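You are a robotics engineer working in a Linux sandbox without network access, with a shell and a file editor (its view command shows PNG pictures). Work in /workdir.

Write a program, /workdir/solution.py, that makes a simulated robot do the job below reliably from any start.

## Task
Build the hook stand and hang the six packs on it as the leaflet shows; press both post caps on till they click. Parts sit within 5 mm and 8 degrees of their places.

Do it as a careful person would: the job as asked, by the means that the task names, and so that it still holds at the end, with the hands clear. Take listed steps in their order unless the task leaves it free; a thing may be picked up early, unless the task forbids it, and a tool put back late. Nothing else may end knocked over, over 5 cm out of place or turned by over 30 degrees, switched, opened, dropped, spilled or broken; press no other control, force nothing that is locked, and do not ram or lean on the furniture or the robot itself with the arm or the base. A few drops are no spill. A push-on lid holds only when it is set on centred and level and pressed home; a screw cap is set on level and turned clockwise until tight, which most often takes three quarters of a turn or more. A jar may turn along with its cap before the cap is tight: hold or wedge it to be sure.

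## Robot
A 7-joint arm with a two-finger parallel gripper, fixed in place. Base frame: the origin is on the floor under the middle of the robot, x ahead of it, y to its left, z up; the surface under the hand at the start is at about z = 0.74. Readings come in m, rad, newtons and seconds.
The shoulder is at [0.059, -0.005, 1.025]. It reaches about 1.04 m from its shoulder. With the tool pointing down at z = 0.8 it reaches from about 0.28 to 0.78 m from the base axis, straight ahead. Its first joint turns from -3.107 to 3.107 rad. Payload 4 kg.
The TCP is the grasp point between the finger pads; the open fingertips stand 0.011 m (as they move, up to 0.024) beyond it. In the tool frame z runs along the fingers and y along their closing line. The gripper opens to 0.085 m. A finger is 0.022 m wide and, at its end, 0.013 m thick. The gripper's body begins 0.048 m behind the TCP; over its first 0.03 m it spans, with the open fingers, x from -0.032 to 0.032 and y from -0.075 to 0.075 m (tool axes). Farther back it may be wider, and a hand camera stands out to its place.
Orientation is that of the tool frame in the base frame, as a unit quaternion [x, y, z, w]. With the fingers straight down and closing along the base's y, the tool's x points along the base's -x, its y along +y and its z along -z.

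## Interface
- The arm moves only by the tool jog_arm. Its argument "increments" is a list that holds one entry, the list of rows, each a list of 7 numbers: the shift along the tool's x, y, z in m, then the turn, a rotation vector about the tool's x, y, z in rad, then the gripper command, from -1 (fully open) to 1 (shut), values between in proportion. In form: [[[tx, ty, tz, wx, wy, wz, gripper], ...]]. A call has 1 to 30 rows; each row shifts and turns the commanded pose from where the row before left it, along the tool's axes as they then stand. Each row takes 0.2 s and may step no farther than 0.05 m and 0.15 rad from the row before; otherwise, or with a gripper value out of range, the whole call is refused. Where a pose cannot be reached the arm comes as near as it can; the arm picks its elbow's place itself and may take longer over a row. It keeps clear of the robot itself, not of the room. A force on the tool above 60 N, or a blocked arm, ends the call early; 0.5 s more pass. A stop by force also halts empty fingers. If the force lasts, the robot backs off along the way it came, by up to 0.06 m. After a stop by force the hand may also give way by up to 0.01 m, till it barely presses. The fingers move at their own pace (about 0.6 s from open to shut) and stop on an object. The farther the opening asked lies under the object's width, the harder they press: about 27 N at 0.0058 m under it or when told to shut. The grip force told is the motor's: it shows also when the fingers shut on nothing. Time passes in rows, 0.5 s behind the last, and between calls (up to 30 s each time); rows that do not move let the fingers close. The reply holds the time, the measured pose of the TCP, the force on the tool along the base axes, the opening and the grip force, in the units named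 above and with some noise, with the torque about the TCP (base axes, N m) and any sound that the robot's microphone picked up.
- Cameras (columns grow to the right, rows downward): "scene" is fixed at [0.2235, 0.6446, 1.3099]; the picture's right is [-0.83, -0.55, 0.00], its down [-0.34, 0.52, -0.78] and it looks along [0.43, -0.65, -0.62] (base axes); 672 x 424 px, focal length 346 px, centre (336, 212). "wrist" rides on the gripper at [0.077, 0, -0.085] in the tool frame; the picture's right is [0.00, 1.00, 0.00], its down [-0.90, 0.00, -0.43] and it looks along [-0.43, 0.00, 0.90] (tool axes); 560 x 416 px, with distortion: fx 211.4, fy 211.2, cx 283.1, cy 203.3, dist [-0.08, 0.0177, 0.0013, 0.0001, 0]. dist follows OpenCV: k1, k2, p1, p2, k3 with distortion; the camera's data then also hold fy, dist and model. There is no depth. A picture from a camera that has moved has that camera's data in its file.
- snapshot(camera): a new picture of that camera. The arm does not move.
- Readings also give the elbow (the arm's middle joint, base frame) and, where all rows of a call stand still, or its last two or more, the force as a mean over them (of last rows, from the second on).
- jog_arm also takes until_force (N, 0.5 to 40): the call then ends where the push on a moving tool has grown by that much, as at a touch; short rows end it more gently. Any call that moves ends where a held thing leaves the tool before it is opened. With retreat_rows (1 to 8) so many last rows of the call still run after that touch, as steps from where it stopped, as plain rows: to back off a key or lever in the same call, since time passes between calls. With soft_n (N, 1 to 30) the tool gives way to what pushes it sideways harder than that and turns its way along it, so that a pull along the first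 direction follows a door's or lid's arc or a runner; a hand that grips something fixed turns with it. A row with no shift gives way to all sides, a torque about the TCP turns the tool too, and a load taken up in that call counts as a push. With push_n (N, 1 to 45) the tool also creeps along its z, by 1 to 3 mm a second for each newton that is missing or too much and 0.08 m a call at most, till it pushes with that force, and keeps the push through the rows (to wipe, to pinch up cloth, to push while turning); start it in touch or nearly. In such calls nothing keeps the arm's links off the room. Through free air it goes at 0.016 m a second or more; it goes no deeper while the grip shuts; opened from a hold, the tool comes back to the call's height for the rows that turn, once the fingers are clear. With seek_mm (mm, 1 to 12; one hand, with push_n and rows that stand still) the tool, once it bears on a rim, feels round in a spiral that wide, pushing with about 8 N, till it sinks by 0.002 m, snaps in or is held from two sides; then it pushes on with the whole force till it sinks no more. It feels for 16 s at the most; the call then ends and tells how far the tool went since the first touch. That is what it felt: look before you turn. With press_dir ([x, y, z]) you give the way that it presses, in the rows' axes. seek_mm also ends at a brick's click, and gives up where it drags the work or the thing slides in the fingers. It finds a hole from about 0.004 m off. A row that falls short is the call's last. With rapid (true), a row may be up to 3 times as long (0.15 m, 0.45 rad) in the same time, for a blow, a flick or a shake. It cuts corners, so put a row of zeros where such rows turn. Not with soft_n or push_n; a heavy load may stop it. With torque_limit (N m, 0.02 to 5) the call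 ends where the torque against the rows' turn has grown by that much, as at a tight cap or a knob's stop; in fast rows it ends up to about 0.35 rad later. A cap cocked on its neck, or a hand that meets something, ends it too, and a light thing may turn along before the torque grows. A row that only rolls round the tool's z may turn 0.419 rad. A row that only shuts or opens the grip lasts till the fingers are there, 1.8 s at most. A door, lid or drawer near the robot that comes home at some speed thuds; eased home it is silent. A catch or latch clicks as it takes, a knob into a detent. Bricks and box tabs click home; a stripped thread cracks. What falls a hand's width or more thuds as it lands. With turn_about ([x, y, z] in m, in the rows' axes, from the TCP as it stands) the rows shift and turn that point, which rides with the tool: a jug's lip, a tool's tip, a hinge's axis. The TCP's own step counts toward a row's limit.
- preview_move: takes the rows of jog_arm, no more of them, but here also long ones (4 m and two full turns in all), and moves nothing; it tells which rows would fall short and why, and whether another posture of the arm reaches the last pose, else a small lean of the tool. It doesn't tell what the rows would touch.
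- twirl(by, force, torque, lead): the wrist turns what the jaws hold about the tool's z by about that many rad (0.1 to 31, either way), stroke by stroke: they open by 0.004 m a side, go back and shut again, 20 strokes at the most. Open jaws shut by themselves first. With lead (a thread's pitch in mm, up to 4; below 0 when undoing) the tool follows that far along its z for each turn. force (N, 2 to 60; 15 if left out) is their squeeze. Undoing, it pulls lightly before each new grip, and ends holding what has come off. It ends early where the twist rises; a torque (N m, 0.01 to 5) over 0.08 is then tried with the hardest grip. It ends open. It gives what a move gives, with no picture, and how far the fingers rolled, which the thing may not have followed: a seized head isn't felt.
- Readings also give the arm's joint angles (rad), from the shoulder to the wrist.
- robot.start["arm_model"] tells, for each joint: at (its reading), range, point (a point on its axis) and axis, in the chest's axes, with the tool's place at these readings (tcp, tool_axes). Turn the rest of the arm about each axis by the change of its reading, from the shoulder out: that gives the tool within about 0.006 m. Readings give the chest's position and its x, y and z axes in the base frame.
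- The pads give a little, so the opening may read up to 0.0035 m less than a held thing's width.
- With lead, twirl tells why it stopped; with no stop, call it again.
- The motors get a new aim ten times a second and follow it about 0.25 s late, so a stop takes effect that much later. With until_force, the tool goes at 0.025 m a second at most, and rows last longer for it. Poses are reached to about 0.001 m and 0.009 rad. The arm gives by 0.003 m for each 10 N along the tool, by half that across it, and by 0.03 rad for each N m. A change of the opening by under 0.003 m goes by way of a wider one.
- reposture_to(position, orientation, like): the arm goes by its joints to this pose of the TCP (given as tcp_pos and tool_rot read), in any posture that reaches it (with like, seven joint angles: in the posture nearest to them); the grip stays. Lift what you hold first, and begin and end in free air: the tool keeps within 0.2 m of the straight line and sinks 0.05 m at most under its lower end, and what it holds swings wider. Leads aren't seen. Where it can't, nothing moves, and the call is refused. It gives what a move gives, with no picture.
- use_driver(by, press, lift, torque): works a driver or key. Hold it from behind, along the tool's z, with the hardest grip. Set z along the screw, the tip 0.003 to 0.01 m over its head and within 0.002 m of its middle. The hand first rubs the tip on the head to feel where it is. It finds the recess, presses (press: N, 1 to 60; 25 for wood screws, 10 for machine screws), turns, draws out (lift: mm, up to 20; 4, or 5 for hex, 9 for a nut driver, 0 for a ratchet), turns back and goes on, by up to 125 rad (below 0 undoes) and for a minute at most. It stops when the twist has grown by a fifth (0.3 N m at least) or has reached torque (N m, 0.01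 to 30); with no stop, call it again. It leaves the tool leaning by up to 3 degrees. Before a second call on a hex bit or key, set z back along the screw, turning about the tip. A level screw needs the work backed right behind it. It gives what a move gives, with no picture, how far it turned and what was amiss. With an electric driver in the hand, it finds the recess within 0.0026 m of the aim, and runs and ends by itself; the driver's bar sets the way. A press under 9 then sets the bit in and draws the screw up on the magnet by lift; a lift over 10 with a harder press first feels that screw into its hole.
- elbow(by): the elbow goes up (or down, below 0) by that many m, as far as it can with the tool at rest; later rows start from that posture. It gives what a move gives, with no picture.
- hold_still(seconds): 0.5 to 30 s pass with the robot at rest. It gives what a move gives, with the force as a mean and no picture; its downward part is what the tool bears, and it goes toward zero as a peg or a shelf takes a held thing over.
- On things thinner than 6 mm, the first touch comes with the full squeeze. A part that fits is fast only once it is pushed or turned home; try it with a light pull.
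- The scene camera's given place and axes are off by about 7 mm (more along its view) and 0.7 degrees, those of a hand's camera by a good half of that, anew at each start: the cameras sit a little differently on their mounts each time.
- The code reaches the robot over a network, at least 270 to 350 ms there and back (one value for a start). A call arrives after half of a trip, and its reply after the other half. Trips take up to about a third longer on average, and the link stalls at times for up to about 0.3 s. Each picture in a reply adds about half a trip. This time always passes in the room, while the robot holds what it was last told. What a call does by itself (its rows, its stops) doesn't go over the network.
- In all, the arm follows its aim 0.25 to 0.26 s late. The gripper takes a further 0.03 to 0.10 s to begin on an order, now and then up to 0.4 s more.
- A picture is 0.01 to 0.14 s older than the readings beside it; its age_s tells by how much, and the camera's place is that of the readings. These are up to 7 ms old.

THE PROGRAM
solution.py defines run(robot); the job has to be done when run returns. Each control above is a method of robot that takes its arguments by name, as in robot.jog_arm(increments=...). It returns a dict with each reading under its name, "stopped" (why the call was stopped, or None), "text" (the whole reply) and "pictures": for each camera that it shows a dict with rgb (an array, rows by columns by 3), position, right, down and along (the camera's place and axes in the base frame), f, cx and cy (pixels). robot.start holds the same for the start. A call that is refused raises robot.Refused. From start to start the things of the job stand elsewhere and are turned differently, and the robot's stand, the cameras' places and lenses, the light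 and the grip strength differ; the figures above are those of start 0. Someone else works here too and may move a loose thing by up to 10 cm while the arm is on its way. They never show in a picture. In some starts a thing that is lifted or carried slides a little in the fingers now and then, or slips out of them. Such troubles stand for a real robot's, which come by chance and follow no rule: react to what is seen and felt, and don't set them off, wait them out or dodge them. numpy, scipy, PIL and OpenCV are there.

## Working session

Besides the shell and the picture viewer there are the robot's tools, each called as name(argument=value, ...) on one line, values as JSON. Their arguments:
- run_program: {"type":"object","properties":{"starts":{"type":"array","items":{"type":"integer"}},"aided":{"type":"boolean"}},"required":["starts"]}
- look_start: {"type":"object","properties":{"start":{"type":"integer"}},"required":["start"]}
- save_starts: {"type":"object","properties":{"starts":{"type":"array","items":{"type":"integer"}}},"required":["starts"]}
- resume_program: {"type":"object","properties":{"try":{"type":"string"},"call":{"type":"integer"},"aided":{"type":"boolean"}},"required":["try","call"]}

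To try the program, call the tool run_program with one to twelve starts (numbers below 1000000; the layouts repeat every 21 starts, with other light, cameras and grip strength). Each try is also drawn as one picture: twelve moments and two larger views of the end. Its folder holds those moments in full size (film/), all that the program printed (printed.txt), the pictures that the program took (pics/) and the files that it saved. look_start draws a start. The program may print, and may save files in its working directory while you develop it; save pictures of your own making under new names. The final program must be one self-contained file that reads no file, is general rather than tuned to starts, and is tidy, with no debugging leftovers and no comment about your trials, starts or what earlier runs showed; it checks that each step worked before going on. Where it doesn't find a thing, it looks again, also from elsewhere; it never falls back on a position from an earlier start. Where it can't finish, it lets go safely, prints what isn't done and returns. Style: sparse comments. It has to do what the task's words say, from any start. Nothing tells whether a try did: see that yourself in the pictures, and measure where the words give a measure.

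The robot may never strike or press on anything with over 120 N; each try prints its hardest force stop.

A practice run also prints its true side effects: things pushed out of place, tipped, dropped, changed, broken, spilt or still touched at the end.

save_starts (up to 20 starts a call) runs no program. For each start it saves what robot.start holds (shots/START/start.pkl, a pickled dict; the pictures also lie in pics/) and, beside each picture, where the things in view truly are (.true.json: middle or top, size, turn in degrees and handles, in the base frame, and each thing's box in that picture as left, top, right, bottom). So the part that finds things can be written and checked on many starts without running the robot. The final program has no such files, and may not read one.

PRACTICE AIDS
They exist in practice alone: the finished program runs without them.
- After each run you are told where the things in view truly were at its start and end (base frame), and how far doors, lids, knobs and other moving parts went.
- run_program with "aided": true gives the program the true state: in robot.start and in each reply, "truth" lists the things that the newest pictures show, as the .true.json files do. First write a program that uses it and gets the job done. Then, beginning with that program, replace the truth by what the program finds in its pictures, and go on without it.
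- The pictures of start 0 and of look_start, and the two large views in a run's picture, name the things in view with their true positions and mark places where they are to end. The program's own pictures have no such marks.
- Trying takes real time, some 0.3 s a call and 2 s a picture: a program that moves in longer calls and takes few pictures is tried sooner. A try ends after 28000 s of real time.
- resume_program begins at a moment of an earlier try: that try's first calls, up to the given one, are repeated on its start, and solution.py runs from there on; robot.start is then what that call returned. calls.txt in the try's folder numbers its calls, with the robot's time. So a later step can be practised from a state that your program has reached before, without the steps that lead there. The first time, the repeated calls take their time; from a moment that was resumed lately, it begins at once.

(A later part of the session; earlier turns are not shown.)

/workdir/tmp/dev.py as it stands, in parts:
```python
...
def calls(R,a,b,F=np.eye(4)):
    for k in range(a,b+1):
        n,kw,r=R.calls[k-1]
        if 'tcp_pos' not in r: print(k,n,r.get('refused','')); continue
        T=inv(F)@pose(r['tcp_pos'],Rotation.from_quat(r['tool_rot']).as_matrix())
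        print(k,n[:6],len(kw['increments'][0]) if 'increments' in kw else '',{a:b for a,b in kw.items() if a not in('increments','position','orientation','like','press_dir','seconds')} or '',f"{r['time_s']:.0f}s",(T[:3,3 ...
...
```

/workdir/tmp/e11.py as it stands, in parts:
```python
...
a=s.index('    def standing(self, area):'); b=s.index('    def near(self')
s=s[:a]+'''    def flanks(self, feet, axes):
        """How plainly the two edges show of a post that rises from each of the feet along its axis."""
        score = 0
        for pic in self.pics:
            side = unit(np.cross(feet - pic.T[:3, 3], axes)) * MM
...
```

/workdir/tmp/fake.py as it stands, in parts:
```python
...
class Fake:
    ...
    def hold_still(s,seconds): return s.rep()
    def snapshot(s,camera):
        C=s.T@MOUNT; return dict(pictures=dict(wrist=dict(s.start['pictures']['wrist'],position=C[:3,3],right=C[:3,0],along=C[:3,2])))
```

run_program(starts=[183,184,185,186,187,188,189,190,191,192,193,194])

```text
start 183: the program ran to its end; ended at 1655 s after 731 calls; force stops 0; side effects: none; picture: runs/025_start183/film.png
truly, at the start (base frame, m): hook stand base middle [0.615, 0.187, 0.763], turned -98.0 degrees; notched bar middle [0.385, -0.034, 0.763], turned 101.0 degrees; stand post middle [0.575, -0.177, 0.845], turned -90.0 degrees; stand post middle [0.655, -0.177, 0.845], turned -90.0 degrees; display hook middle [0.749, 0.467, 0.758], turned 173.0 degrees; rim block pack middle [0.543, 0.424, 0.797], turned -157.0 degrees; rim block pack middle [0.439, 0.637, 0.779], turned -25.0 degrees; display hook middle [0.777, 0.566, 0.758], turned 55.0 degrees; drain powder pack middle [0.477, 0.171, 0.789], turned 6.0 degrees; drain powder pack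 middle [0.319, 0.431, 0.75], turned 31.0 degrees; display hook middle [0.583, 0.545, 0.766], turned 105.0 degrees; camphor tablet pack middle [0.613, 0.394, 0.797], turned -67.0 degrees; camphor tablet pack middle [0.437, 0.26, 0.789], turned -93.0 degrees; header sign middle [0.535, -0.11, 0.801], turned 0.0 degrees; post cap middle [0.715, -0.128, 0.75], turned 146.0 degrees; post cap middle [0.531, -0.184, 0.758], turned -92.0 degrees
truly, at the end (base frame, m): hook stand base middle [0.615, 0.187, 0.763], turned -98.0 degrees; notched bar middle [0.651, 0.182, 0.912], turned 82.0 degrees; stand post middle [0.636, 0.055, 0.845], turned -85.0 degrees; stand post middle [0.67, 0.309, 0.845], turned -20.0 degrees; display hook middle [0.614, 0.268, 0.916], turned -98.0 degrees; rim block pack middle [0.632, 0.265, 0.865], turned -98.0 degrees; rim block pack middle [0.599, 0.27, 0.863], turned -97.0 degrees; display hook middle [0.593, 0.109, 0.916], turned -98.0 degrees; drain powder pack middle [0.622, 0.185, 0.865], turned -98.0 degrees; drain powder pack middle [0.587, 0.19, 0.863], turned -98.0 degrees; display hook middle [0.603, 0.188, 0.916], turned -98.0 degrees; camphor tablet pack middle [0.611, 0.106, 0.865], turned -97.0 degrees; camphor tablet pack middle [0.579, 0.111, 0.863], turned -98.0 degrees; header sign middle [0.648, 0.182, 0.948], turned 82.0 degrees; post cap middle [0.668, 0.309, 0.941], turned -179.0 degrees; post cap middle [0.634, 0.055, 0.941], turned -38.0 degrees
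Setback at 544 s: the part left the fingers.
Setback at 618 s: the fingers did not get hold of the part.
Setback at 830 s: the part cannot be put there as it is held.

start 184: the program ran to its end; ended at 1592 s after 728 calls; force stops 0; side effects: none; picture: runs/025_start184/film.png
truly, at the start (base frame, m): hook stand base middle [0.473, 0.076, 0.763], turned -92.0 degrees; notched bar middle [0.433, -0.146, 0.763], turned -3.0 degrees; stand post middle [0.466, -0.28, 0.845], turned -93.0 degrees; stand post middle [0.546, -0.284, 0.845], turned -93.0 degrees; display hook middle [0.488, 0.459, 0.765], turned 180.0 degrees; rim block pack middle [0.324, 0.058, 0.789], turned 170.0 degrees; rim block pack middle [0.439, 0.453, 0.797], turned -82.0 degrees; display hook middle [0.61, 0.43, 0.758], turned -1.0 degrees; drain powder pack middle [0.258, 0.41, 0.789], turned 87.0 degrees; drain powder pack middle [0.285, 0.595, 0.789], turned 176.0 degrees; display hook middle [0.619, 0.217, 0.746], turned 93.0 degrees; camphor tablet pack middle [0.346, 0.195, 0.789], turned 24.0 degrees; camphor tablet pack middle [0.34, 0.116, 0.789], turned 132.0 degrees; header sign middle [0.429, -0.211, 0.801], turned -3.0 degrees; post cap middle [0.717, -0.265, 0.75], turned -20.0 degrees; post cap middle [0.293, -0.055, 0.75], turned -143.0 degrees
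truly, at the end (base frame, m): hook stand base middle [0.473, 0.076, 0.763], turned -92.0 degrees; notched bar middle [0.509, 0.075, 0.912], turned 88.0 degrees; stand post middle [0.516, 0.203, 0.845], turned 10.0 degrees; stand post middle [0.506, -0.053, 0.845], turned -52.0 degrees; display hook middle [0.464, 0.156, 0.916], turned -92.0 degrees; rim block pack middle [0.449, 0.156, 0.863], turned 89.0 degrees; rim block pack middle [0.482, 0.156, 0.865], turned -92.0 degrees; display hook middle [0.461, 0.076, 0.916], turned -92.0 degrees; drain powder pack middle [0.48, 0.076, 0.865], turned 88.0 degrees; drain powder pack middle [0.446, 0.077, 0.863], turned 88.0 degrees; display hook middle [0.458, -0.004, 0.916], turned -92.0 degrees; camphor tablet pack middle [0.476, -0.005, 0.865], turned 88.0 degrees; camphor tablet pack middle [0.443, -0.003, 0.863], turned -92.0 degrees; header sign middle [0.507, 0.075, 0.948], turned 88.0 degrees; post cap middle [0.514, 0.203, 0.941], turned 58.0 degrees; post cap middle [0.504, -0.053, 0.941], turned 169.0 degrees

start 185: the program ran to its end; ended at 1602 s after 745 calls; force stops 0; side effects: none; picture: runs/025_start185/film.png
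truly, at the start (base frame, m): hook stand base middle [0.286, 0.402, 0.763], turned -134.0 degrees; notched bar middle [0.516, 0.24, 0.763], turned 45.0 degrees; stand post middle [0.638, 0.175, 0.845], turned -45.0 degrees; stand post middle [0.694, 0.232, 0.845], turned -45.0 degrees; display hook middle [0.112, 0.694, 0.766], turned 108.0 degrees; rim block pack middle [0.158, 0.616, 0.797], turned 98.0 degrees; rim block pack middle [0.306, 0.744, 0.781], turned 128.0 degrees; display hook middle [-0.011, 0.642, 0.758], turned 137.0 degrees; drain powder pack middle [0.213, 0.483, 0.789], turned -149.0 degrees; drain powder pack middle [0.213, 0.664, 0.797], turned -128.0 degrees; display hook middle [0.172, 0.572, 0.755], turned -93.0 degrees; camphor tablet pack middle [0.032, 0.457, 0.789], turned 171.0 degrees; camphor tablet pack middle [0.367, 0.313, 0.789], turned -106.0 degrees; header sign middle [0.562, 0.194, 0.801], turned 45.0 degrees; post cap middle [0.348, 0.176, 0.75], turned 131.0 degrees; post cap middle [0.778, 0.256, 0.75], turned -172.0 degrees
truly, at the end (base frame, m): hook stand base middle [0.286, 0.402, 0.763], turned -134.0 degrees; notched bar middle [0.311, 0.378, 0.912], turned 46.0 degrees; stand post middle [0.224, 0.285, 0.845], turned 49.0 degrees; stand post middle [0.402, 0.468, 0.845], turned -45.0 degrees; display hook middle [0.333, 0.47, 0.916], turned -134.0 degrees; rim block pack middle [0.347, 0.456, 0.865], turned 46.0 degrees; rim block pack middle [0.322, 0.481, 0.863], turned -134.0 degrees; display hook middle [0.277, 0.412, 0.916], turned -134.0 degrees; drain powder pack middle [0.291, 0.399, 0.865], turned 46.0 degrees; drain powder pack middle [0.267, 0.422, 0.863], turned -134.0 degrees; display hook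 middle [0.222, 0.355, 0.916], turned -134.0 degrees; camphor tablet pack middle [0.21, 0.366, 0.863], turned 46.0 degrees; camphor tablet pack middle [0.235, 0.342, 0.865], turned 45.0 degrees; header sign middle [0.31, 0.381, 0.948], turned 46.0 degrees; post cap middle [0.222, 0.287, 0.941], turned 158.0 degrees; post cap middle [0.4, 0.471, 0.941], turned -160.0 degrees

start 186: the program ran to its end; ended at 1699 s after 764 calls; force stops 0; side effects: none; picture: runs/025_start186/film.png
truly, at the start (base frame, m): hook stand base middle [0.47, 0.136, 0.763], turned -92.0 degrees; notched bar middle [0.49, -0.049, 0.755], turned 0.0 degrees; stand post middle [0.475, -0.227, 0.845], turned -90.0 degrees; stand post middle [0.555, -0.227, 0.845], turned -90.0 degrees; display hook middle [0.398, 0.524, 0.752], turned 59.0 degrees; rim block pack middle [0.727, 0.509, 0.789], turned -92.0 degrees; rim block pack middle [0.244, 0.336, 0.793], turned -22.0 degrees; display hook middle [0.386, 0.352, 0.773], turned -49.0 degrees; drain powder pack middle [0.529, 0.393, 0.797], turned -3.0 degrees; drain powder pack middle [0.342, 0.196, 0.789], turned 50.0 degrees; display hook middle [0.603, 0.164, 0.758], turned 1.0 degrees; camphor tablet pack middle [0.309, 0.606, 0.756], turned -30.0 degrees; camphor tablet pack middle [0.274, 0.239, 0.789], turned 143.0 degrees; header sign middle [0.435, -0.16, 0.801], turned 0.0 degrees; post cap middle [0.265, 0.054, 0.75], turned 77.0 degrees; post cap middle [0.483, -0.124, 0.758], turned 122.0 degrees
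truly, at the end (base frame, m): hook stand base middle [0.47, 0.136, 0.763], turned -92.0 degrees; notched bar middle [0.507, 0.135, 0.912], turned 88.0 degrees; stand post middle [0.504, 0.007, 0.845], turned -81.0 degrees; stand post middle [0.514, 0.263, 0.845], turned -75.0 degrees; display hook middle [0.456, 0.056, 0.916], turned -92.0 degrees; rim block pack middle [0.448, 0.217, 0.863], turned -92.0 degrees; rim block pack middle [0.482, 0.215, 0.865], turned 88.0 degrees; display hook middle [0.462, 0.216, 0.916], turned -92.0 degrees; drain powder pack middle [0.478, 0.135, 0.865], turned -91.0 degrees; drain powder pack middle [0.444, 0.136, 0.863], turned -92.0 degrees; display hook middle [0.459, 0.136, 0.916], turned -92.0 degrees; camphor tablet pack middle [0.441, 0.056, 0.863], turned -92.0 degrees; camphor tablet pack middle [0.474, 0.055, 0.865], turned -92.0 degrees; header sign middle [0.504, 0.135, 0.948], turned 88.0 degrees; post cap middle [0.502, 0.007, 0.941], turned 129.0 degrees; post cap middle [0.512, 0.263, 0.941], turned 156.0 degrees

start 187: the program ran to its end; ended at 1492 s after 700 calls; force stops 0; side effects: none; picture: runs/025_start187/film.png
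truly, at the start (base frame, m): hook stand base middle [0.546, 0.219, 0.763], turned -96.0 degrees; notched bar middle [0.491, 0.003, 0.763], turned -2.0 degrees; stand post middle [0.525, -0.13, 0.845], turned -92.0 degrees; stand post middle [0.605, -0.133, 0.845], turned -92.0 degrees; display hook middle [0.664, 0.644, 0.75], turned -111.0 degrees; rim block pack middle [0.476, 0.57, 0.797], turned 80.0 degrees; rim block pack middle [0.327, 0.714, 0.789], turned -7.0 degrees; display hook middle [0.381, 0.525, 0.772], turned -95.0 degrees; drain powder pack middle [0.476, 0.465, 0.797], turned 16.0 degrees; drain powder pack middle [0.403, 0.289, 0.789], turned -105.0 degrees; display hook middle [0.734, 0.525, 0.758], turned 65.0 degrees; camphor tablet pack middle [0.328, 0.329, 0.789], turned -117.0 degrees; camphor tablet pack middle [0.639, 0.418, 0.797], turned 109.0 degrees; header sign middle [0.488, -0.062, 0.801], turned -2.0 degrees; post cap middle [0.315, 0.111, 0.75], turned -175.0 degrees; post cap middle [0.378, -0.209, 0.75], turned 177.0 degrees
truly, at the end (base frame, m): hook stand base middle [0.546, 0.219, 0.763], turned -96.0 degrees; notched bar middle [0.582, 0.216, 0.912], turned 84.0 degrees; stand post middle [0.571, 0.088, 0.845], turned -66.0 degrees; stand post middle [0.597, 0.343, 0.845], turned -24.0 degrees; display hook middle [0.525, 0.141, 0.916], turned -96.0 degrees; rim block pack middle [0.561, 0.298, 0.865], turned 84.0 degrees; rim block pack middle [0.527, 0.301, 0.863], turned -95.0 degrees; display hook middle [0.542, 0.3, 0.916], turned -96.0 degrees; drain powder pack middle [0.519, 0.222, 0.863], turned -96.0 degrees; drain powder pack middle [0.553, 0.219, 0.865], turned -96.0 degrees; display hook middle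 [0.534, 0.221, 0.916], turned -96.0 degrees; camphor tablet pack middle [0.542, 0.139, 0.865], turned -96.0 degrees; camphor tablet pack middle [0.511, 0.142, 0.863], turned 84.0 degrees; header sign middle [0.579, 0.215, 0.948], turned 84.0 degrees; post cap middle [0.567, 0.088, 0.941], turned 99.0 degrees; post cap middle [0.595, 0.343, 0.941], turned -106.0 degrees

start 188: the program ran to its end; ended at 1580 s after 718 calls; force stops 0; side effects: none; picture: runs/025_start188/film.png
truly, at the start (base frame, m): hook stand base middle [0.506, 0.128, 0.763], turned -99.0 degrees; notched bar middle [0.43, -0.098, 0.763], turned -3.0 degrees; stand post middle [0.463, -0.232, 0.845], turned -93.0 degrees; stand post middle [0.543, -0.237, 0.845], turned -93.0 degrees; display hook middle [0.309, 0.342, 0.772], turned -179.0 degrees; rim block pack middle [0.257, 0.442, 0.794], turned -180.0 degrees; rim block pack middle [0.449, 0.385, 0.797], turned 70.0 degrees; display hook middle [0.626, 0.451, 0.758], turned -6.0 degrees; drain powder pack middle [0.336, 0.129, 0.789], turned 49.0 degrees; drain powder pack middle [0.261, 0.261, 0.789], turned 122.0 degrees; display hook middle [0.489, 0.459, 0.766], turned 86.0 degrees; camphor tablet pack middle [0.297, 0.609, 0.789], turned 110.0 degrees; camphor tablet pack middle [0.334, 0.252, 0.789], turned 25.0 degrees; header sign middle [0.426, -0.163, 0.801], turned -3.0 degrees; post cap middle [0.622, -0.182, 0.75], turned 11.0 degrees; post cap middle [0.6, -0.271, 0.751], turned 99.0 degrees
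truly, at the end (base frame, m): hook stand base middle [0.506, 0.128, 0.763], turned -99.0 degrees; notched bar middle [0.542, 0.123, 0.912], turned 81.0 degrees; stand post middle [0.525, -0.004, 0.845], turned -83.0 degrees; stand post middle [0.564, 0.249, 0.845], turned -83.0 degrees; display hook middle [0.483, 0.052, 0.916], turned -99.0 degrees; rim block pack middle [0.492, 0.211, 0.863], turned 81.0 degrees; rim block pack middle [0.526, 0.207, 0.865], turned 81.0 degrees; display hook middle [0.495, 0.131, 0.916], turned -99.0 degrees; drain powder pack middle [0.48, 0.133, 0.863], turned 81.0 degrees; drain powder pack middle [0.513, 0.128, 0.865], turned 81.0 degrees; display hook middle [0.507, 0.209, 0.916], turned -99.0 degrees; camphor tablet pack middle [0.501, 0.049, 0.865], turned 81.0 degrees; camphor tablet pack middle [0.467, 0.054, 0.863], turned -99.0 degrees; header sign middle [0.54, 0.124, 0.948], turned 81.0 degrees; post cap middle [0.562, 0.249, 0.941], turned 48.0 degrees; post cap middle [0.523, -0.004, 0.941], turned 148.0 degrees

start 189: the program ran to its end; ended at 1624 s after 721 calls; force stops 0; side effects: none; picture: runs/025_start189/film.png
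truly, at the start (base frame, m): hook stand base middle [0.509, 0.039, 0.763], turned 177.0 degrees; notched bar middle [0.465, -0.153, 0.763], turned -1.0 degrees; stand post middle [0.502, -0.286, 0.845], turned -91.0 degrees; stand post middle [0.582, -0.288, 0.845], turned -91.0 degrees; display hook middle [0.726, 0.488, 0.758], turned 107.0 degrees; rim block pack middle [0.685, 0.266, 0.78], turned 92.0 degrees; rim block pack middle [0.418, 0.171, 0.789], turned 119.0 degrees; display hook middle [0.495, 0.479, 0.765], turned -158.0 degrees; drain powder pack middle [0.559, 0.205, 0.789], turned 77.0 degrees; drain powder pack middle [0.496, 0.189, 0.789], turned -137.0 degrees; display hook middle [0.534, 0.321, 0.766], turned -112.0 degrees; camphor tablet pack middle [0.349, 0.203, 0.789], turned 110.0 degrees; camphor tablet pack middle [0.76, 0.315, 0.789], turned -140.0 degrees; header sign middle [0.463, -0.218, 0.801], turned -1.0 degrees; post cap middle [0.614, -0.306, 0.758], turned 6.0 degrees; post cap middle [0.385, -0.079, 0.75], turned 172.0 degrees
truly, at the end (base frame, m): hook stand base middle [0.509, 0.039, 0.763], turned 177.0 degrees; notched bar middle [0.508, 0.004, 0.912], turned -3.0 degrees; stand post middle [0.38, 0.008, 0.845], turned -95.0 degrees; stand post middle [0.636, -0.005, 0.845], turned -75.0 degrees; display hook middle [0.431, 0.056, 0.916], turned 177.0 degrees; rim block pack middle [0.592, 0.064, 0.863], turned -3.0 degrees; rim block pack middle [0.59, 0.03, 0.865], turned 177.0 degrees; display hook middle [0.591, 0.048, 0.916], turned 177.0 degrees; drain powder pack middle [0.512, 0.068, 0.863], turned -3.0 degrees; drain powder pack middle [0.51, 0.033, 0.865], turned 178.0 degrees; display hook middle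 [0.511, 0.052, 0.916], turned 177.0 degrees; camphor tablet pack middle [0.43, 0.038, 0.865], turned 177.0 degrees; camphor tablet pack middle [0.432, 0.07, 0.863], turned 178.0 degrees; header sign middle [0.507, 0.007, 0.948], turned -3.0 degrees; post cap middle [0.636, -0.003, 0.941], turned 57.0 degrees; post cap middle [0.381, 0.011, 0.941], turned -150.0 degrees

start 190: the program ran to its end; ended at 2459 s after 1105 calls; force stops 0; side effects: none; picture: runs/025_start190/film.png
truly, at the start (base frame, m): hook stand base middle [0.52, 0.111, 0.763], turned -93.0 degrees; notched bar middle [0.494, -0.103, 0.763], turned -3.0 degrees; stand post middle [0.526, -0.237, 0.845], turned -93.0 degrees; stand post middle [0.606, -0.242, 0.845], turned -93.0 degrees; display hook middle [0.271, 0.396, 0.746], turned -99.0 degrees; rim block pack middle [0.452, 0.296, 0.789], turned 180.0 degrees; rim block pack middle [0.461, 0.47, 0.797], turned 96.0 degrees; display hook middle [0.631, 0.268, 0.761], turned -176.0 degrees; drain powder pack middle [0.33, 0.086, 0.789], turned -111.0 degrees; drain powder pack middle [0.333, 0.195, 0.789], turned 154.0 degrees; display hook middle [0.635, 0.554, 0.761], turned 110.0 degrees; camphor tablet pack middle [0.419, 0.576, 0.789], turned -24.0 degrees; camphor tablet pack middle [0.306, 0.556, 0.789], turned 80.0 degrees; header sign middle [0.49, -0.168, 0.801], turned -3.0 degrees; post cap middle [0.39, 0.019, 0.75], turned 179.0 degrees; post cap middle [0.347, -0.32, 0.75], turned 168.0 degrees
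truly, at the end (base frame, m): hook stand base middle [0.52, 0.111, 0.763], turned -93.0 degrees; notched bar middle [0.555, 0.11, 0.912], turned 87.0 degrees; stand post middle [0.564, 0.237, 0.845], turned -3.0 degrees; stand post middle [0.551, -0.018, 0.845], turned -48.0 degrees; display hook middle [0.511, 0.191, 0.916], turned -93.0 degrees; rim block pack middle [0.529, 0.19, 0.865], turned -92.0 degrees; rim block pack middle [0.495, 0.191, 0.863], turned 89.0 degrees; display hook middle [0.507, 0.111, 0.916], turned -93.0 degrees; drain powder pack middle [0.469, 0.113, 0.861], turned -101.0 degrees; drain powder pack middle [0.527, 0.11, 0.865], turned -92.0 degrees; display hook middle [0.504, 0.032, 0.916], turned -93.0 degrees; camphor tablet pack middle [0.419, 0.576, 0.789], turned -23.0 degrees; camphor tablet pack middle [0.522, 0.031, 0.865], turned 87.0 degrees; header sign middle [0.49, -0.168, 0.801], turned -3.0 degrees; post cap middle [0.549, -0.018, 0.941], turned 128.0 degrees; post cap middle [0.56, 0.238, 0.941], turned -86.0 degrees
Setback at 1625 s: no free way for the arm.
Setback at 1736 s: no free way for the arm.
Setback at 1853 s: no free way for the arm.
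Setback at 1969 s: no free way for the arm.
Setback at 2085 s: no free way for the arm.
Setback at 2201 s: no free way for the arm.
Setback at 2314 s: no free way for the arm.
Setback at 2428 s: no free way for the arm.
Stopped: no free way for the arm. Not done: the front orange pack, the front green pack, the header sign

start 191: the program ran to its end; ended at 1545 s after 728 calls; force stops 0; side effects: none; picture: runs/025_start191/film.png
truly, at the start (base frame, m): hook stand base middle [0.55, 0.069, 0.763], turned -95.0 degrees; notched bar middle [0.307, -0.247, 0.755], turned -87.0 degrees; stand post middle [0.525, -0.277, 0.845], turned -90.0 degrees; stand post middle [0.605, -0.277, 0.845], turned -90.0 degrees; display hook middle [0.398, 0.356, 0.772], turned -139.0 degrees; rim block pack middle [0.355, 0.02, 0.789], turned 73.0 degrees; rim block pack middle [0.4, 0.486, 0.797], turned -90.0 degrees; display hook middle [0.707, 0.402, 0.746], turned 132.0 degrees; drain powder pack middle [0.327, 0.112, 0.789], turned 132.0 degrees; drain powder pack middle [0.315, 0.251, 0.789], turned 147.0 degrees; display hook middle [0.48, 0.331, 0.766], turned -174.0 degrees; camphor tablet pack middle [0.308, 0.415, 0.789], turned -85.0 degrees; camphor tablet pack middle [0.397, 0.191, 0.789], turned 78.0 degrees; header sign middle [0.485, -0.21, 0.801], turned 0.0 degrees; post cap middle [0.672, -0.334, 0.75], turned -31.0 degrees; post cap middle [0.528, -0.359, 0.75], turned 116.0 degrees
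truly, at the end (base frame, m): hook stand base middle [0.55, 0.069, 0.763], turned -95.0 degrees; notched bar middle [0.586, 0.066, 0.912], turned -95.0 degrees; stand post middle [0.577, -0.062, 0.845], turned -50.0 degrees; stand post middle [0.599, 0.193, 0.845], turned -5.0 degrees; display hook middle [0.544, 0.15, 0.916], turned -95.0 degrees; rim block pack middle [0.528, 0.151, 0.863], turned 86.0 degrees; rim block pack middle [0.563, 0.148, 0.865], turned -95.0 degrees; display hook middle [0.531, -0.009, 0.916], turned -95.0 degrees; drain powder pack middle [0.522, 0.071, 0.863], turned 86.0 degrees; drain powder pack middle [0.556, 0.068, 0.865], turned 85.0 degrees; display hook middle [0.538, 0.07, 0.916], turned -95.0 degrees; camphor tablet pack middle [0.549, -0.011, 0.865], turned -96.0 degrees; camphor tablet pack middle [0.515, -0.008, 0.863], turned 84.0 degrees; header sign middle [0.583, 0.067, 0.948], turned 85.0 degrees; post cap middle [0.575, -0.061, 0.941], turned -26.0 degrees; post cap middle [0.596, 0.194, 0.941], turned 170.0 degrees
Setback at 550 s: the part left the fingers.

start 192: the program ran to its end; ended at 1554 s after 744 calls; force stops 0; side effects: none; picture: runs/025_start192/film.png
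truly, at the start (base frame, m): hook stand base middle [0.412, 0.436, 0.763], turned -41.0 degrees; notched bar middle [0.742, 0.158, 0.755], turned 47.0 degrees; stand post middle [0.638, 0.175, 0.845], turned -45.0 degrees; stand post middle [0.694, 0.232, 0.845], turned -45.0 degrees; display hook middle [0.276, 0.799, 0.758], turned 68.0 degrees; rim block pack middle [0.317, 0.66, 0.797], turned 131.0 degrees; rim block pack middle [0.123, 0.603, 0.797], turned 136.0 degrees; display hook middle [0.18, 0.651, 0.766], turned -141.0 degrees; drain powder pack middle [0.291, 0.301, 0.789], turned 31.0 degrees; drain powder pack middle [0.198, 0.545, 0.797], turned -32.0 degrees; display hook middle [0.24, 0.367, 0.758], turned 35.0 degrees; camphor tablet pack middle [0.033, 0.675, 0.794], turned 143.0 degrees; camphor tablet pack middle [0.301, 0.526, 0.759], turned -148.0 degrees; header sign middle [0.562, 0.194, 0.801], turned 45.0 degrees; post cap middle [0.429, 0.076, 0.75], turned 11.0 degrees; post cap middle [0.383, 0.298, 0.75], turned 37.0 degrees
truly, at the end (base frame, m): hook stand base middle [0.412, 0.436, 0.763], turned -41.0 degrees; notched bar middle [0.435, 0.462, 0.912], turned 139.0 degrees; stand post middle [0.533, 0.379, 0.845], turned -39.0 degrees; stand post middle [0.341, 0.548, 0.845], turned -40.0 degrees; display hook middle [0.464, 0.373, 0.916], turned -41.0 degrees; rim block pack middle [0.356, 0.493, 0.865], turned 139.0 degrees; rim block pack middle [0.334, 0.468, 0.863], turned 139.0 degrees; display hook middle [0.343, 0.479, 0.916], turned -41.0 degrees; drain powder pack middle [0.393, 0.414, 0.862], turned -41.0 degrees; drain powder pack middle [0.416, 0.441, 0.865], turned -41.0 degrees; display hook middle [0.404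, 0.426, 0.916], turned -41.0 degrees; camphor tablet pack middle [0.476, 0.386, 0.865], turned 139.0 degrees; camphor tablet pack middle [0.453, 0.361, 0.862], turned -41.0 degrees; header sign middle [0.433, 0.461, 0.948], turned 139.0 degrees; post cap middle [0.531, 0.377, 0.941], turned -76.0 degrees; post cap middle [0.339, 0.546, 0.941], turned 72.0 degrees

start 193: the program ran to its end; ended at 1436 s after 677 calls; force stops 0; side effects: none; picture: runs/025_start193/film.png
truly, at the start (base frame, m): hook stand base middle [0.53, 0.125, 0.763], turned -90.0 degrees; notched bar middle [0.494, -0.101, 0.763], turned 1.0 degrees; stand post middle [0.536, -0.232, 0.845], turned -89.0 degrees; stand post middle [0.616, -0.232, 0.845], turned -89.0 degrees; display hook middle [0.521, 0.355, 0.766], turned -99.0 degrees; rim block pack middle [0.479, 0.54, 0.797], turned 32.0 degrees; rim block pack middle [0.633, 0.541, 0.797], turned -99.0 degrees; display hook middle [0.461, 0.449, 0.766], turned 175.0 degrees; drain powder pack middle [0.305, 0.357, 0.794], turned -180.0 degrees; drain powder pack middle [0.741, 0.43, 0.789], turned -88.0 degrees; display hook middle [0.627, 0.177, 0.758], turned 0.0 degrees; camphor tablet pack middle [0.364, 0.241, 0.789], turned 17.0 degrees; camphor tablet pack middle [0.343, 0.574, 0.789], turned 176.0 degrees; header sign middle [0.495, -0.166, 0.801], turned 1.0 degrees; post cap middle [0.389, 0.117, 0.75], turned 109.0 degrees; post cap middle [0.418, -0.012, 0.75], turned 9.0 degrees
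truly, at the end (base frame, m): hook stand base middle [0.53, 0.125, 0.763], turned -90.0 degrees; notched bar middle [0.565, 0.125, 0.912], turned 90.0 degrees; stand post middle [0.568, 0.253, 0.845], turned -75.0 degrees; stand post middle [0.567, -0.003, 0.845], turned -90.0 degrees; display hook middle [0.518, 0.205, 0.916], turned -90.0 degrees; rim block pack middle [0.537, 0.205, 0.865], turned -90.0 degrees; rim block pack middle [0.501, 0.205, 0.863], turned -90.0 degrees; display hook middle [0.517, 0.045, 0.916], turned -90.0 degrees; drain powder pack middle [0.537, 0.126, 0.865], turned 90.0 degrees; drain powder pack middle [0.502, 0.126, 0.863], turned -91.0 degrees; display hook middle [0.517, 0.126, 0.916], turned -90.0 degrees; camphor tablet pack middle [0.502, 0.045, 0.863], turned -89.0 degrees; camphor tablet pack middle [0.536, 0.045, 0.865], turned 90.0 degrees; header sign middle [0.563, 0.125, 0.948], turned 90.0 degrees; post cap middle [0.564, -0.003, 0.941], turned 84.0 degrees; post cap middle [0.566, 0.253, 0.941], turned 43.0 degrees

start 194: the program ran to its end; ended at 2035 s after 876 calls; force stops 0; side effects: none; picture: runs/025_start194/film.png
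truly, at the start (base frame, m): hook stand base middle [0.328, 0.421, 0.763], turned -137.0 degrees; notched bar middle [0.461, 0.368, 0.755], turned 51.0 degrees; stand post middle [0.631, 0.218, 0.845], turned -51.0 degrees; stand post middle [0.693, 0.269, 0.845], turned -51.0 degrees; display hook middle [0.132, 0.865, 0.758], turned 135.0 degrees; rim block pack middle [0.192, 0.499, 0.789], turned -144.0 degrees; rim block pack middle [0.179, 0.636, 0.797], turned -6.0 degrees; display hook middle [0.467, 0.587, 0.758], turned 76.0 degrees; drain powder pack middle [0.244, 0.552, 0.789], turned 28.0 degrees; drain powder pack middle [0.324, 0.864, 0.789], turned 106.0 degrees; display hook middle [0.109, 0.702, 0.766], turned 27.0 degrees; camphor tablet pack middle [0.127, 0.465, 0.789], turned 25.0 degrees; camphor tablet pack middle [0.212, 0.69, 0.797], turned -61.0 degrees; header sign middle [0.558, 0.245, 0.801], turned 39.0 degrees; post cap middle [0.634, 0.4, 0.758], turned 164.0 degrees; post cap middle [0.491, 0.28, 0.758], turned -10.0 degrees
truly, at the end (base frame, m): hook stand base middle [0.328, 0.421, 0.763], turned -137.0 degrees; notched bar middle [0.353, 0.396, 0.912], turned 44.0 degrees; stand post middle [0.447, 0.482, 0.845], turned -48.0 degrees; stand post middle [0.261, 0.306, 0.845], turned 25.0 degrees; display hook middle [0.261, 0.375, 0.916], turned -136.0 degrees; rim block pack middle [0.368, 0.496, 0.863], turned -137.0 degrees; rim block pack middle [0.389, 0.473, 0.865], turned -137.0 degrees; display hook middle [0.377, 0.486, 0.916], turned -136.0 degrees; drain powder pack middle [0.333, 0.418, 0.865], turned 43.0 degrees; drain powder pack middle [0.309, 0.443, 0.863], turned -137.0 degrees; display hook middle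 [0.32, 0.431, 0.916], turned -136.0 degrees; camphor tablet pack middle [0.274, 0.361, 0.865], turned -137.0 degrees; camphor tablet pack middle [0.25, 0.386, 0.863], turned -137.0 degrees; header sign middle [0.351, 0.397, 0.948], turned 44.0 degrees; post cap middle [0.26, 0.307, 0.941], turned -111.0 degrees; post cap middle [0.445, 0.484, 0.941], turned 18.0 degrees
Setback at 326 s: the part left the fingers.
Setback at 1124 s: the part left the fingers.
Setback at 1616 s: the part left the fingers.
```

View /workdir/runs/025_start190/film.png

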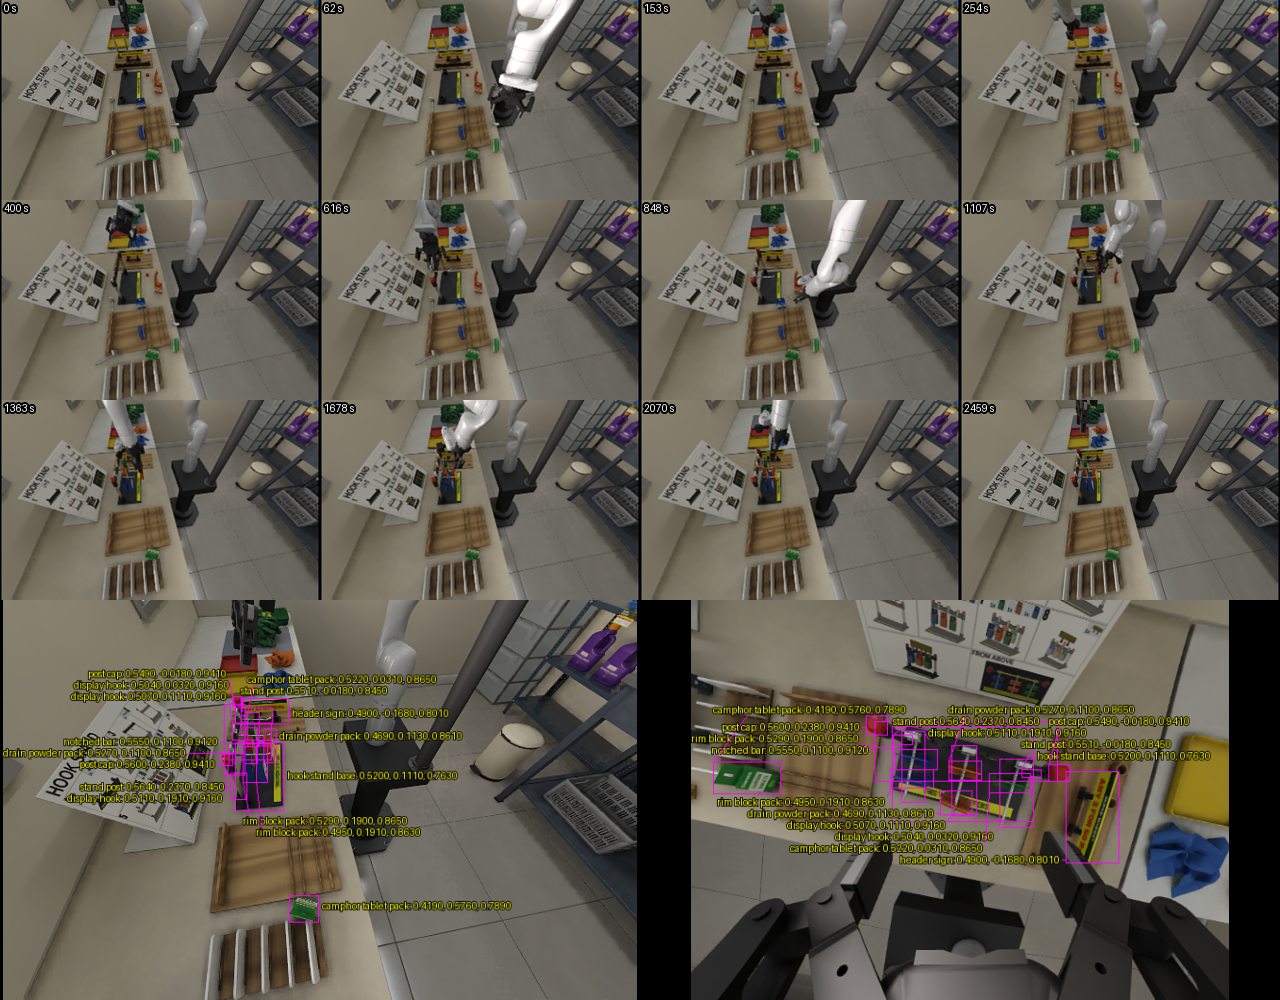

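```bash
cd /workdir; ls runs/025_start190; ls runs/025_start190/pics | wc -l; ls runs/025_start190/pics | sed -n '200,204p'; awk '{print}' runs/025_start190/calls.txt | sed -n '625,740p' | cut -c1-150
```

```text
calls.txt
film
film.png
pics
printed.txt
solution.py
382
448_wrist.png
460_wrist.json
460_wrist.png
466_wrist.json
466_wrist.png
625 1416.0 s hold_still
626 1416.4 s snapshot
627 1419.8 s reposture_to
628 1421.2 s hold_still
629 1421.6 s snapshot
630 1426.0 s reposture_to
631 1427.5 s reposture_to
632 1428.9 s hold_still
633 1429.2 s snapshot
634 1431.8 s reposture_to
635 1433.3 s reposture_to
636 1434.7 s hold_still
637 1435.0 s snapshot
638 1436.9 s reposture_to
639 1442.9 s reposture_to
640 1444.2 s hold_still
641 1444.6 s snapshot
642 1446.9 s reposture_to
643 1448.4 s reposture_to
644 1449.8 s hold_still
645 1450.2 s snapshot
646 1452.0 s reposture_to
647 1456.0 s reposture_to
648 1459.8 s reposture_to
649 1461.2 s hold_still
650 1461.6 s snapshot
651 1465.7 s reposture_to
652 1467.1 s hold_still
653 1467.5 s snapshot
654 1471.0 s reposture_to
655 1472.5 s hold_still
656 1472.9 s snapshot
657 1478.3 s reposture_to
658 1482.4 s reposture_to
659 1484.5 s reposture_to
660 1485.9 s hold_still
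661 1486.3 s snapshot
662 1488.6 s reposture_to
663 1492.6 s reposture_to
664 1496.8 s reposture_to
665 1499.0 s reposture_to
666 1500.5 s hold_still
667 1500.9 s snapshot
668 1506.4 s reposture_to
669 1511.7 s reposture_to
670 1516.8 s reposture_to
671 1518.8 s reposture_to
672 1520.2 s hold_still
673 1520.6 s snapshot
674 1522.8 s reposture_to
675 1527.2 s reposture_to
676 1528.7 s hold_still
677 1529.0 s snapshot
678 1532.4 s reposture_to
679 1536.6 s reposture_to
680 1538.0 s hold_still
681 1538.4 s snapshot
682 1540.5 s reposture_to
683 1545.6 s reposture_to
684 1547.0 s hold_still
685 1547.4 s snapshot
686 1556.3 s reposture_to
687 1557.8 s hold_still
688 1558.2 s snapshot
689 1563.0 s reposture_to
690 1564.4 s hold_still
691 1564.9 s snapshot
692 1574.0 s reposture_to
693 1575.7 s reposture_to
694 1577.1 s hold_still
695 1577.4 s snapshot
696 1579.4 s reposture_to
697 1584.6 s reposture_to
698 1586.0 s hold_still
699 1586.4 s snapshot
700 1592.8 s reposture_to
701 1594.6 s reposture_to
702 1596.0 s hold_still
703 1596.4 s snapshot
704 1601.3 s reposture_to
705 1603.5 s reposture_to
706 1604.9 s hold_still
707 1605.3 s snapshot
708 1607.9 s jog_arm
709 1610.7 s reposture_to
710 1612.2 s reposture_to
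711 1613.6 s hold_still
712 1614.0 s snapshot
713 1615.4 s jog_arm
714 1618.1 s jog_arm
715 1619.4 s jog_arm
716 1620.8 s jog_arm
717 1622.7 s jog_arm
718 1625.4 s jog_arm
719 1630.6 s hold_still
720 1635.8 s hold_still
721 1641.2 s hold_still
722 1644.3 s jog_arm
723 1645.7 s jog_arm
724 1647.6 s jog_arm
725 1648.9 s jog_arm
726 1650.2 s jog_arm
727 1652.8 s reposture_to
728 1654.4 s hold_still
729 1654.8 s snapshot
730 1659.2 s reposture_to
731 1660.7 s reposture_to
732 1662.1 s hold_still
733 1662.5 s snapshot
734 1665.0 s reposture_to
735 1666.4 s reposture_to
736 1667.8 s hold_still
737 1668.2 s snapshot
738 1670.0 s reposture_to
739 1676.0 s reposture_to
740 1677.3 s hold_still
```

```bash
cd /workdir && sed -n '570,625p' runs/025_start190/calls.txt | awk '{printf "%s:%s ", $1, substr($4,1,4)}'; echo; ls runs/025_start190/pics | sed 's/_.*//' | uniq | sort -n | awk '$1>560 && $1<800' | tr '\n' ' '; cat runs/025_start190/pics/$(ls runs/025_start190/pics | grep json | sed -n 100p)
```

```text
570:jog_ 571:repo 572:repo 573:hold 574:snap 575:repo 576:repo 577:hold 578:snap 579:repo 580:repo 581:hold 582:snap 583:repo 584:repo 585:hold 586:snap 587:jog_ 588:repo 589:repo 590:hold 591:snap 592:jog_ 593:jog_ 594:jog_ 595:jog_ 596:jog_ 597:jog_ 598:repo 599:repo 600:hold 601:snap 602:jog_ 603:jog_ 604:jog_ 605:jog_ 606:jog_ 607:jog_ 608:jog_ 609:jog_ 610:repo 611:repo 612:hold 613:snap 614:repo 615:repo 616:hold 617:snap 618:repo 619:repo 620:repo 621:hold 622:snap 623:repo 624:repo 625:hold 
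564 574 587 592 596 600 605 615 628 632 636 640 645 655 668 672 677 681 684 688 692 697 701 706 709 712 717 723 730 734 738 742 745 748 752 756 761 765 770 787 791 795 {"position": [0.5517, -0.0469, 1.0643], "right": [-0.9987, 0.0502, -0.0023], "down": [0.0445, 0.906, 0.4209], "along": [0.0232, 0.4204, -0.9071], "f": 211.4, "cx": 283.1, "cy": 203.3, "fy": 211.2, "dist": [-0.08, 0.0177, 0.0013, 0.0001, 0], "model": "radial", "age_s": 0.022}
```

```bash
cd /workdir && cat > tmp/pc.py <<'E'
import sys,glob,os,cv2,numpy as np
run=sys.argv[1]; a,b=int(sys.argv[2]),int(sys.argv[3])
snaps=[int(l.split()[0]) for l in open(f'runs/{run}/calls.txt') if l.strip().endswith('snapshot')]
fs=sorted(glob.glob(f'runs/{run}/pics/*_wrist.png'),key=lambda f:int(os.path.basename(f).split('_')[0]))
fs=fs[len(fs)-len(snaps):] if len(fs)>=len(snaps) else fs
print(len(snaps),len(fs))
ims=[]
for k,f in zip(snaps,fs):
    if a<=k<=b:
        im=cv2.imread(f)[20:340,80:480].copy(); cv2.putText(im,str(k),(5,20),0,.7,(255,0,255),2); ims.append(im)
ims+=[ims[0]*0]*(-len(ims)%4)
cv2.imwrite('tmp/a.png',np.vstack([np.hstack(ims[i:i+4]) for i in range(0,len(ims),4)]))
E
python3 tmp/pc.py 025_start190 590 641; ls runs/025_start190/pics | sed 's/_.*//' | uniq | sort -n | tail -3
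```

```text
189 189
1147
1152
1171
```

View /workdir/tmp/a.png

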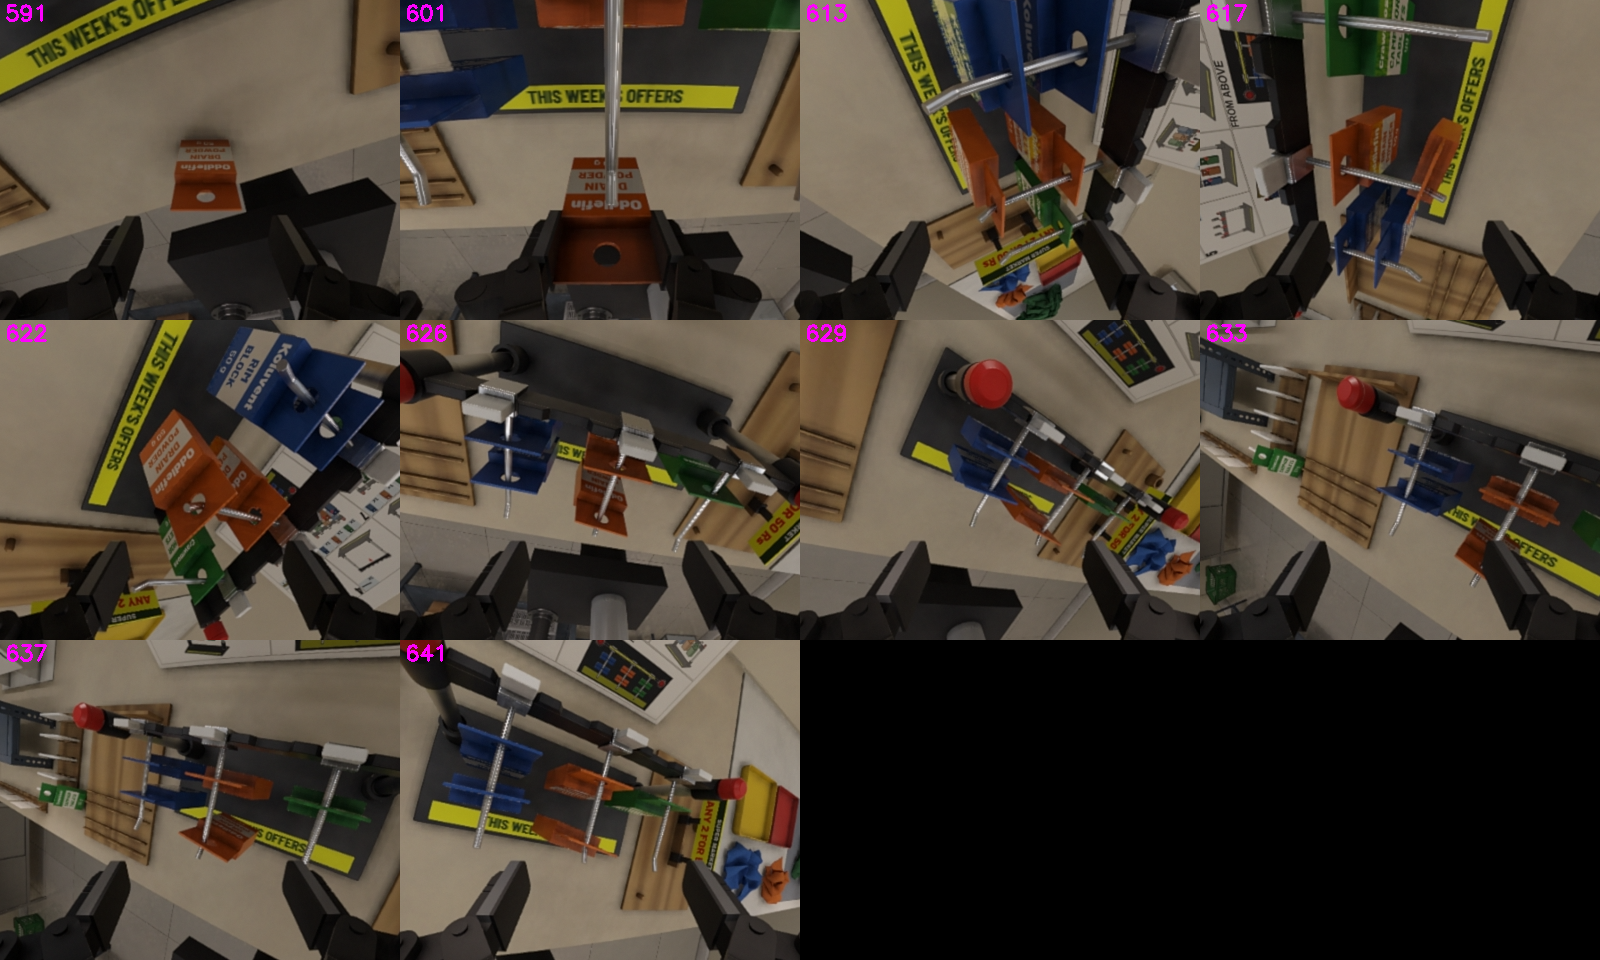

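```bash
cd /workdir && sed -n '598,611p' runs/025_start190/calls.txt | tr '\n' ';'; echo; for r in 190 193 184; do awk '{t[NR]=$2; n[NR]=$4} END{for(i=450;i<NR;i++) if(n[i]=="snapshot" && n[i+7]=="jog_arm" && n[i+1]=="jog_arm"&& n[i+2]=="jog_arm"&& n[i+3]=="jog_arm"&& n[i+6]=="jog_arm"){s=i": "; for(k=1;n[i+k]=="jog_arm";k++) s=s sprintf("%.1f ",t[i+k]-t[i+k-1]); if (i<720) print s}}' runs/025_start$r/calls.txt; echo; done; grep -n "^BACK" src/*.py; ls runs/025_start190/pics | grep -E "^6[0-4].*json" | tr '\n' ' '
```

```text
598 1358.0 s reposture_to;599 1359.9 s reposture_to;600 1361.2 s hold_still;601 1361.6 s snapshot;602 1362.9 s jog_arm;603 1364.8 s jog_arm;604 1366.1 s jog_arm;605 1369.4 s jog_arm;606 1370.8 s jog_arm;607 1372.7 s jog_arm;608 1374.0 s jog_arm;609 1375.8 s jog_arm;610 1378.9 s reposture_to;611 1380.5 s reposture_to;
483: 1.4 1.9 4.7 1.3 1.9 1.3 1.4 
522: 1.4 1.8 1.3 1.3 4.7 1.3 1.8 1.3 1.2 
562: 1.4 1.9 1.3 3.3 1.3 2.1 1.3 1.4 
601: 1.3 1.9 1.3 3.3 1.4 1.9 1.3 1.8 

471: 1.3 1.8 4.6 1.3 1.8 1.2 1.2 
513: 1.4 1.8 3.2 1.2 1.8 1.3 1.4 
552: 1.3 1.8 1.2 3.3 1.2 1.8 1.2 1.3 
591: 1.3 1.8 3.2 1.3 1.8 1.2 1.4 

496: 1.4 1.8 4.7 1.3 1.9 1.3 1.3 
532: 1.3 1.9 4.7 1.3 1.8 1.3 1.4 
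569: 1.3 1.9 3.2 1.3 1.9 1.2 1.3 
607: 1.4 1.8 3.4 1.3 1.9 1.2 1.3 
644: 1.5 1.8 3.3 1.3 1.9 1.2 1.3 

src/g_grips.py:68:BACK = 60
600_wrist.json 605_wrist.json 615_wrist.json 628_wrist.json 632_wrist.json 636_wrist.json 640_wrist.json 645_wrist.json 
```

```bash
cd /workdir && cat > solution.py <<'E'
import pickle
def run(robot):
    out=[dict(robot.start)]
    out.append(robot.hold_still(seconds=0.5)); out.append(robot.snapshot(camera='wrist')); out.append(robot.snapshot(camera='scene'))
    pickle.dump(out,open('probe.pkl','wb'))
    print({k:robot.start[k] for k in ('tcp_pos','tool_rot','opening','contact_force','joint angles')})
E
```

```text
(no output)
```

resume_program(try="025_start190", call=609, aided=true)

```text
start 190: the program ran to its end; ended at 1357 s after 3 calls; force stops 0; side effects: none; picture: runs/026_start190/film.png
truly, at the start (base frame, m): hook stand base middle [0.52, 0.111, 0.763], turned -93.0 degrees; notched bar middle [0.494, -0.103, 0.763], turned -3.0 degrees; stand post middle [0.526, -0.237, 0.845], turned -93.0 degrees; stand post middle [0.606, -0.242, 0.845], turned -93.0 degrees; display hook middle [0.271, 0.396, 0.746], turned -99.0 degrees; rim block pack middle [0.452, 0.296, 0.789], turned 180.0 degrees; rim block pack middle [0.461, 0.47, 0.797], turned 96.0 degrees; display hook middle [0.631, 0.268, 0.761], turned -176.0 degrees; drain powder pack middle [0.33, 0.086, 0.789], turned -111.0 degrees; drain powder pack middle [0.333, 0.195, 0.789], turned 154.0 degrees; display hook middle [0.635, 0.554, 0.761], turned 110.0 degrees; camphor tablet pack middle [0.419, 0.576, 0.789], turned -24.0 degrees; camphor tablet pack middle [0.306, 0.556, 0.789], turned 80.0 degrees; header sign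 middle [0.49, -0.168, 0.801], turned -3.0 degrees; post cap middle [0.39, 0.019, 0.75], turned 179.0 degrees; post cap middle [0.347, -0.32, 0.75], turned 168.0 degrees
truly, at the end (base frame, m): hook stand base middle [0.52, 0.111, 0.763], turned -93.0 degrees; notched bar middle [0.555, 0.11, 0.912], turned 87.0 degrees; stand post middle [0.564, 0.237, 0.845], turned -2.0 degrees; stand post middle [0.551, -0.018, 0.845], turned -48.0 degrees; display hook middle [0.511, 0.191, 0.916], turned -93.0 degrees; rim block pack middle [0.529, 0.19, 0.865], turned -92.0 degrees; rim block pack middle [0.496, 0.191, 0.863], turned 88.0 degrees; display hook middle [0.507, 0.112, 0.916], turned -93.0 degrees; drain powder pack middle [0.471, 0.115, 0.861], turned -114.0 degrees; drain powder pack middle [0.525, 0.111, 0.865], turned -92.0 degrees; display hook middle [0.504, 0.032, 0.916], turned -93.0 degrees; camphor tablet pack middle [0.419, 0.576, 0.789], turned -23.0 degrees; camphor tablet pack middle [0.522, 0.031, 0.865], turned 87.0 degrees; header sign middle [0.49, -0.168, 0.801], turned -3.0 degrees; post cap middle [0.549, -0.018, 0.941], turned 128.0 degrees; post cap middle [0.561, 0.238, 0.941], turned -86.0 degrees
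{'tcp_pos': [0.5101, 0.1137, 0.9577], 'tool_rot': [0.995, -0.029, -0.09, -0.001], 'opening': 0.085, 'contact_force': [0.1, -0.4, -0.2], 'joint angles': [0.213, 0.567, 0.0, 1.386, -0.047, 1.365, -0.258]}
```

```bash
cd /workdir && cp tmp/final_v1.py solution.py; ls -d runs/026*; ls runs/026*/pics | tail -8
```

```text
runs/026_start190
667_wrist.json
667_wrist.png
668_scene.json
668_scene.png
```

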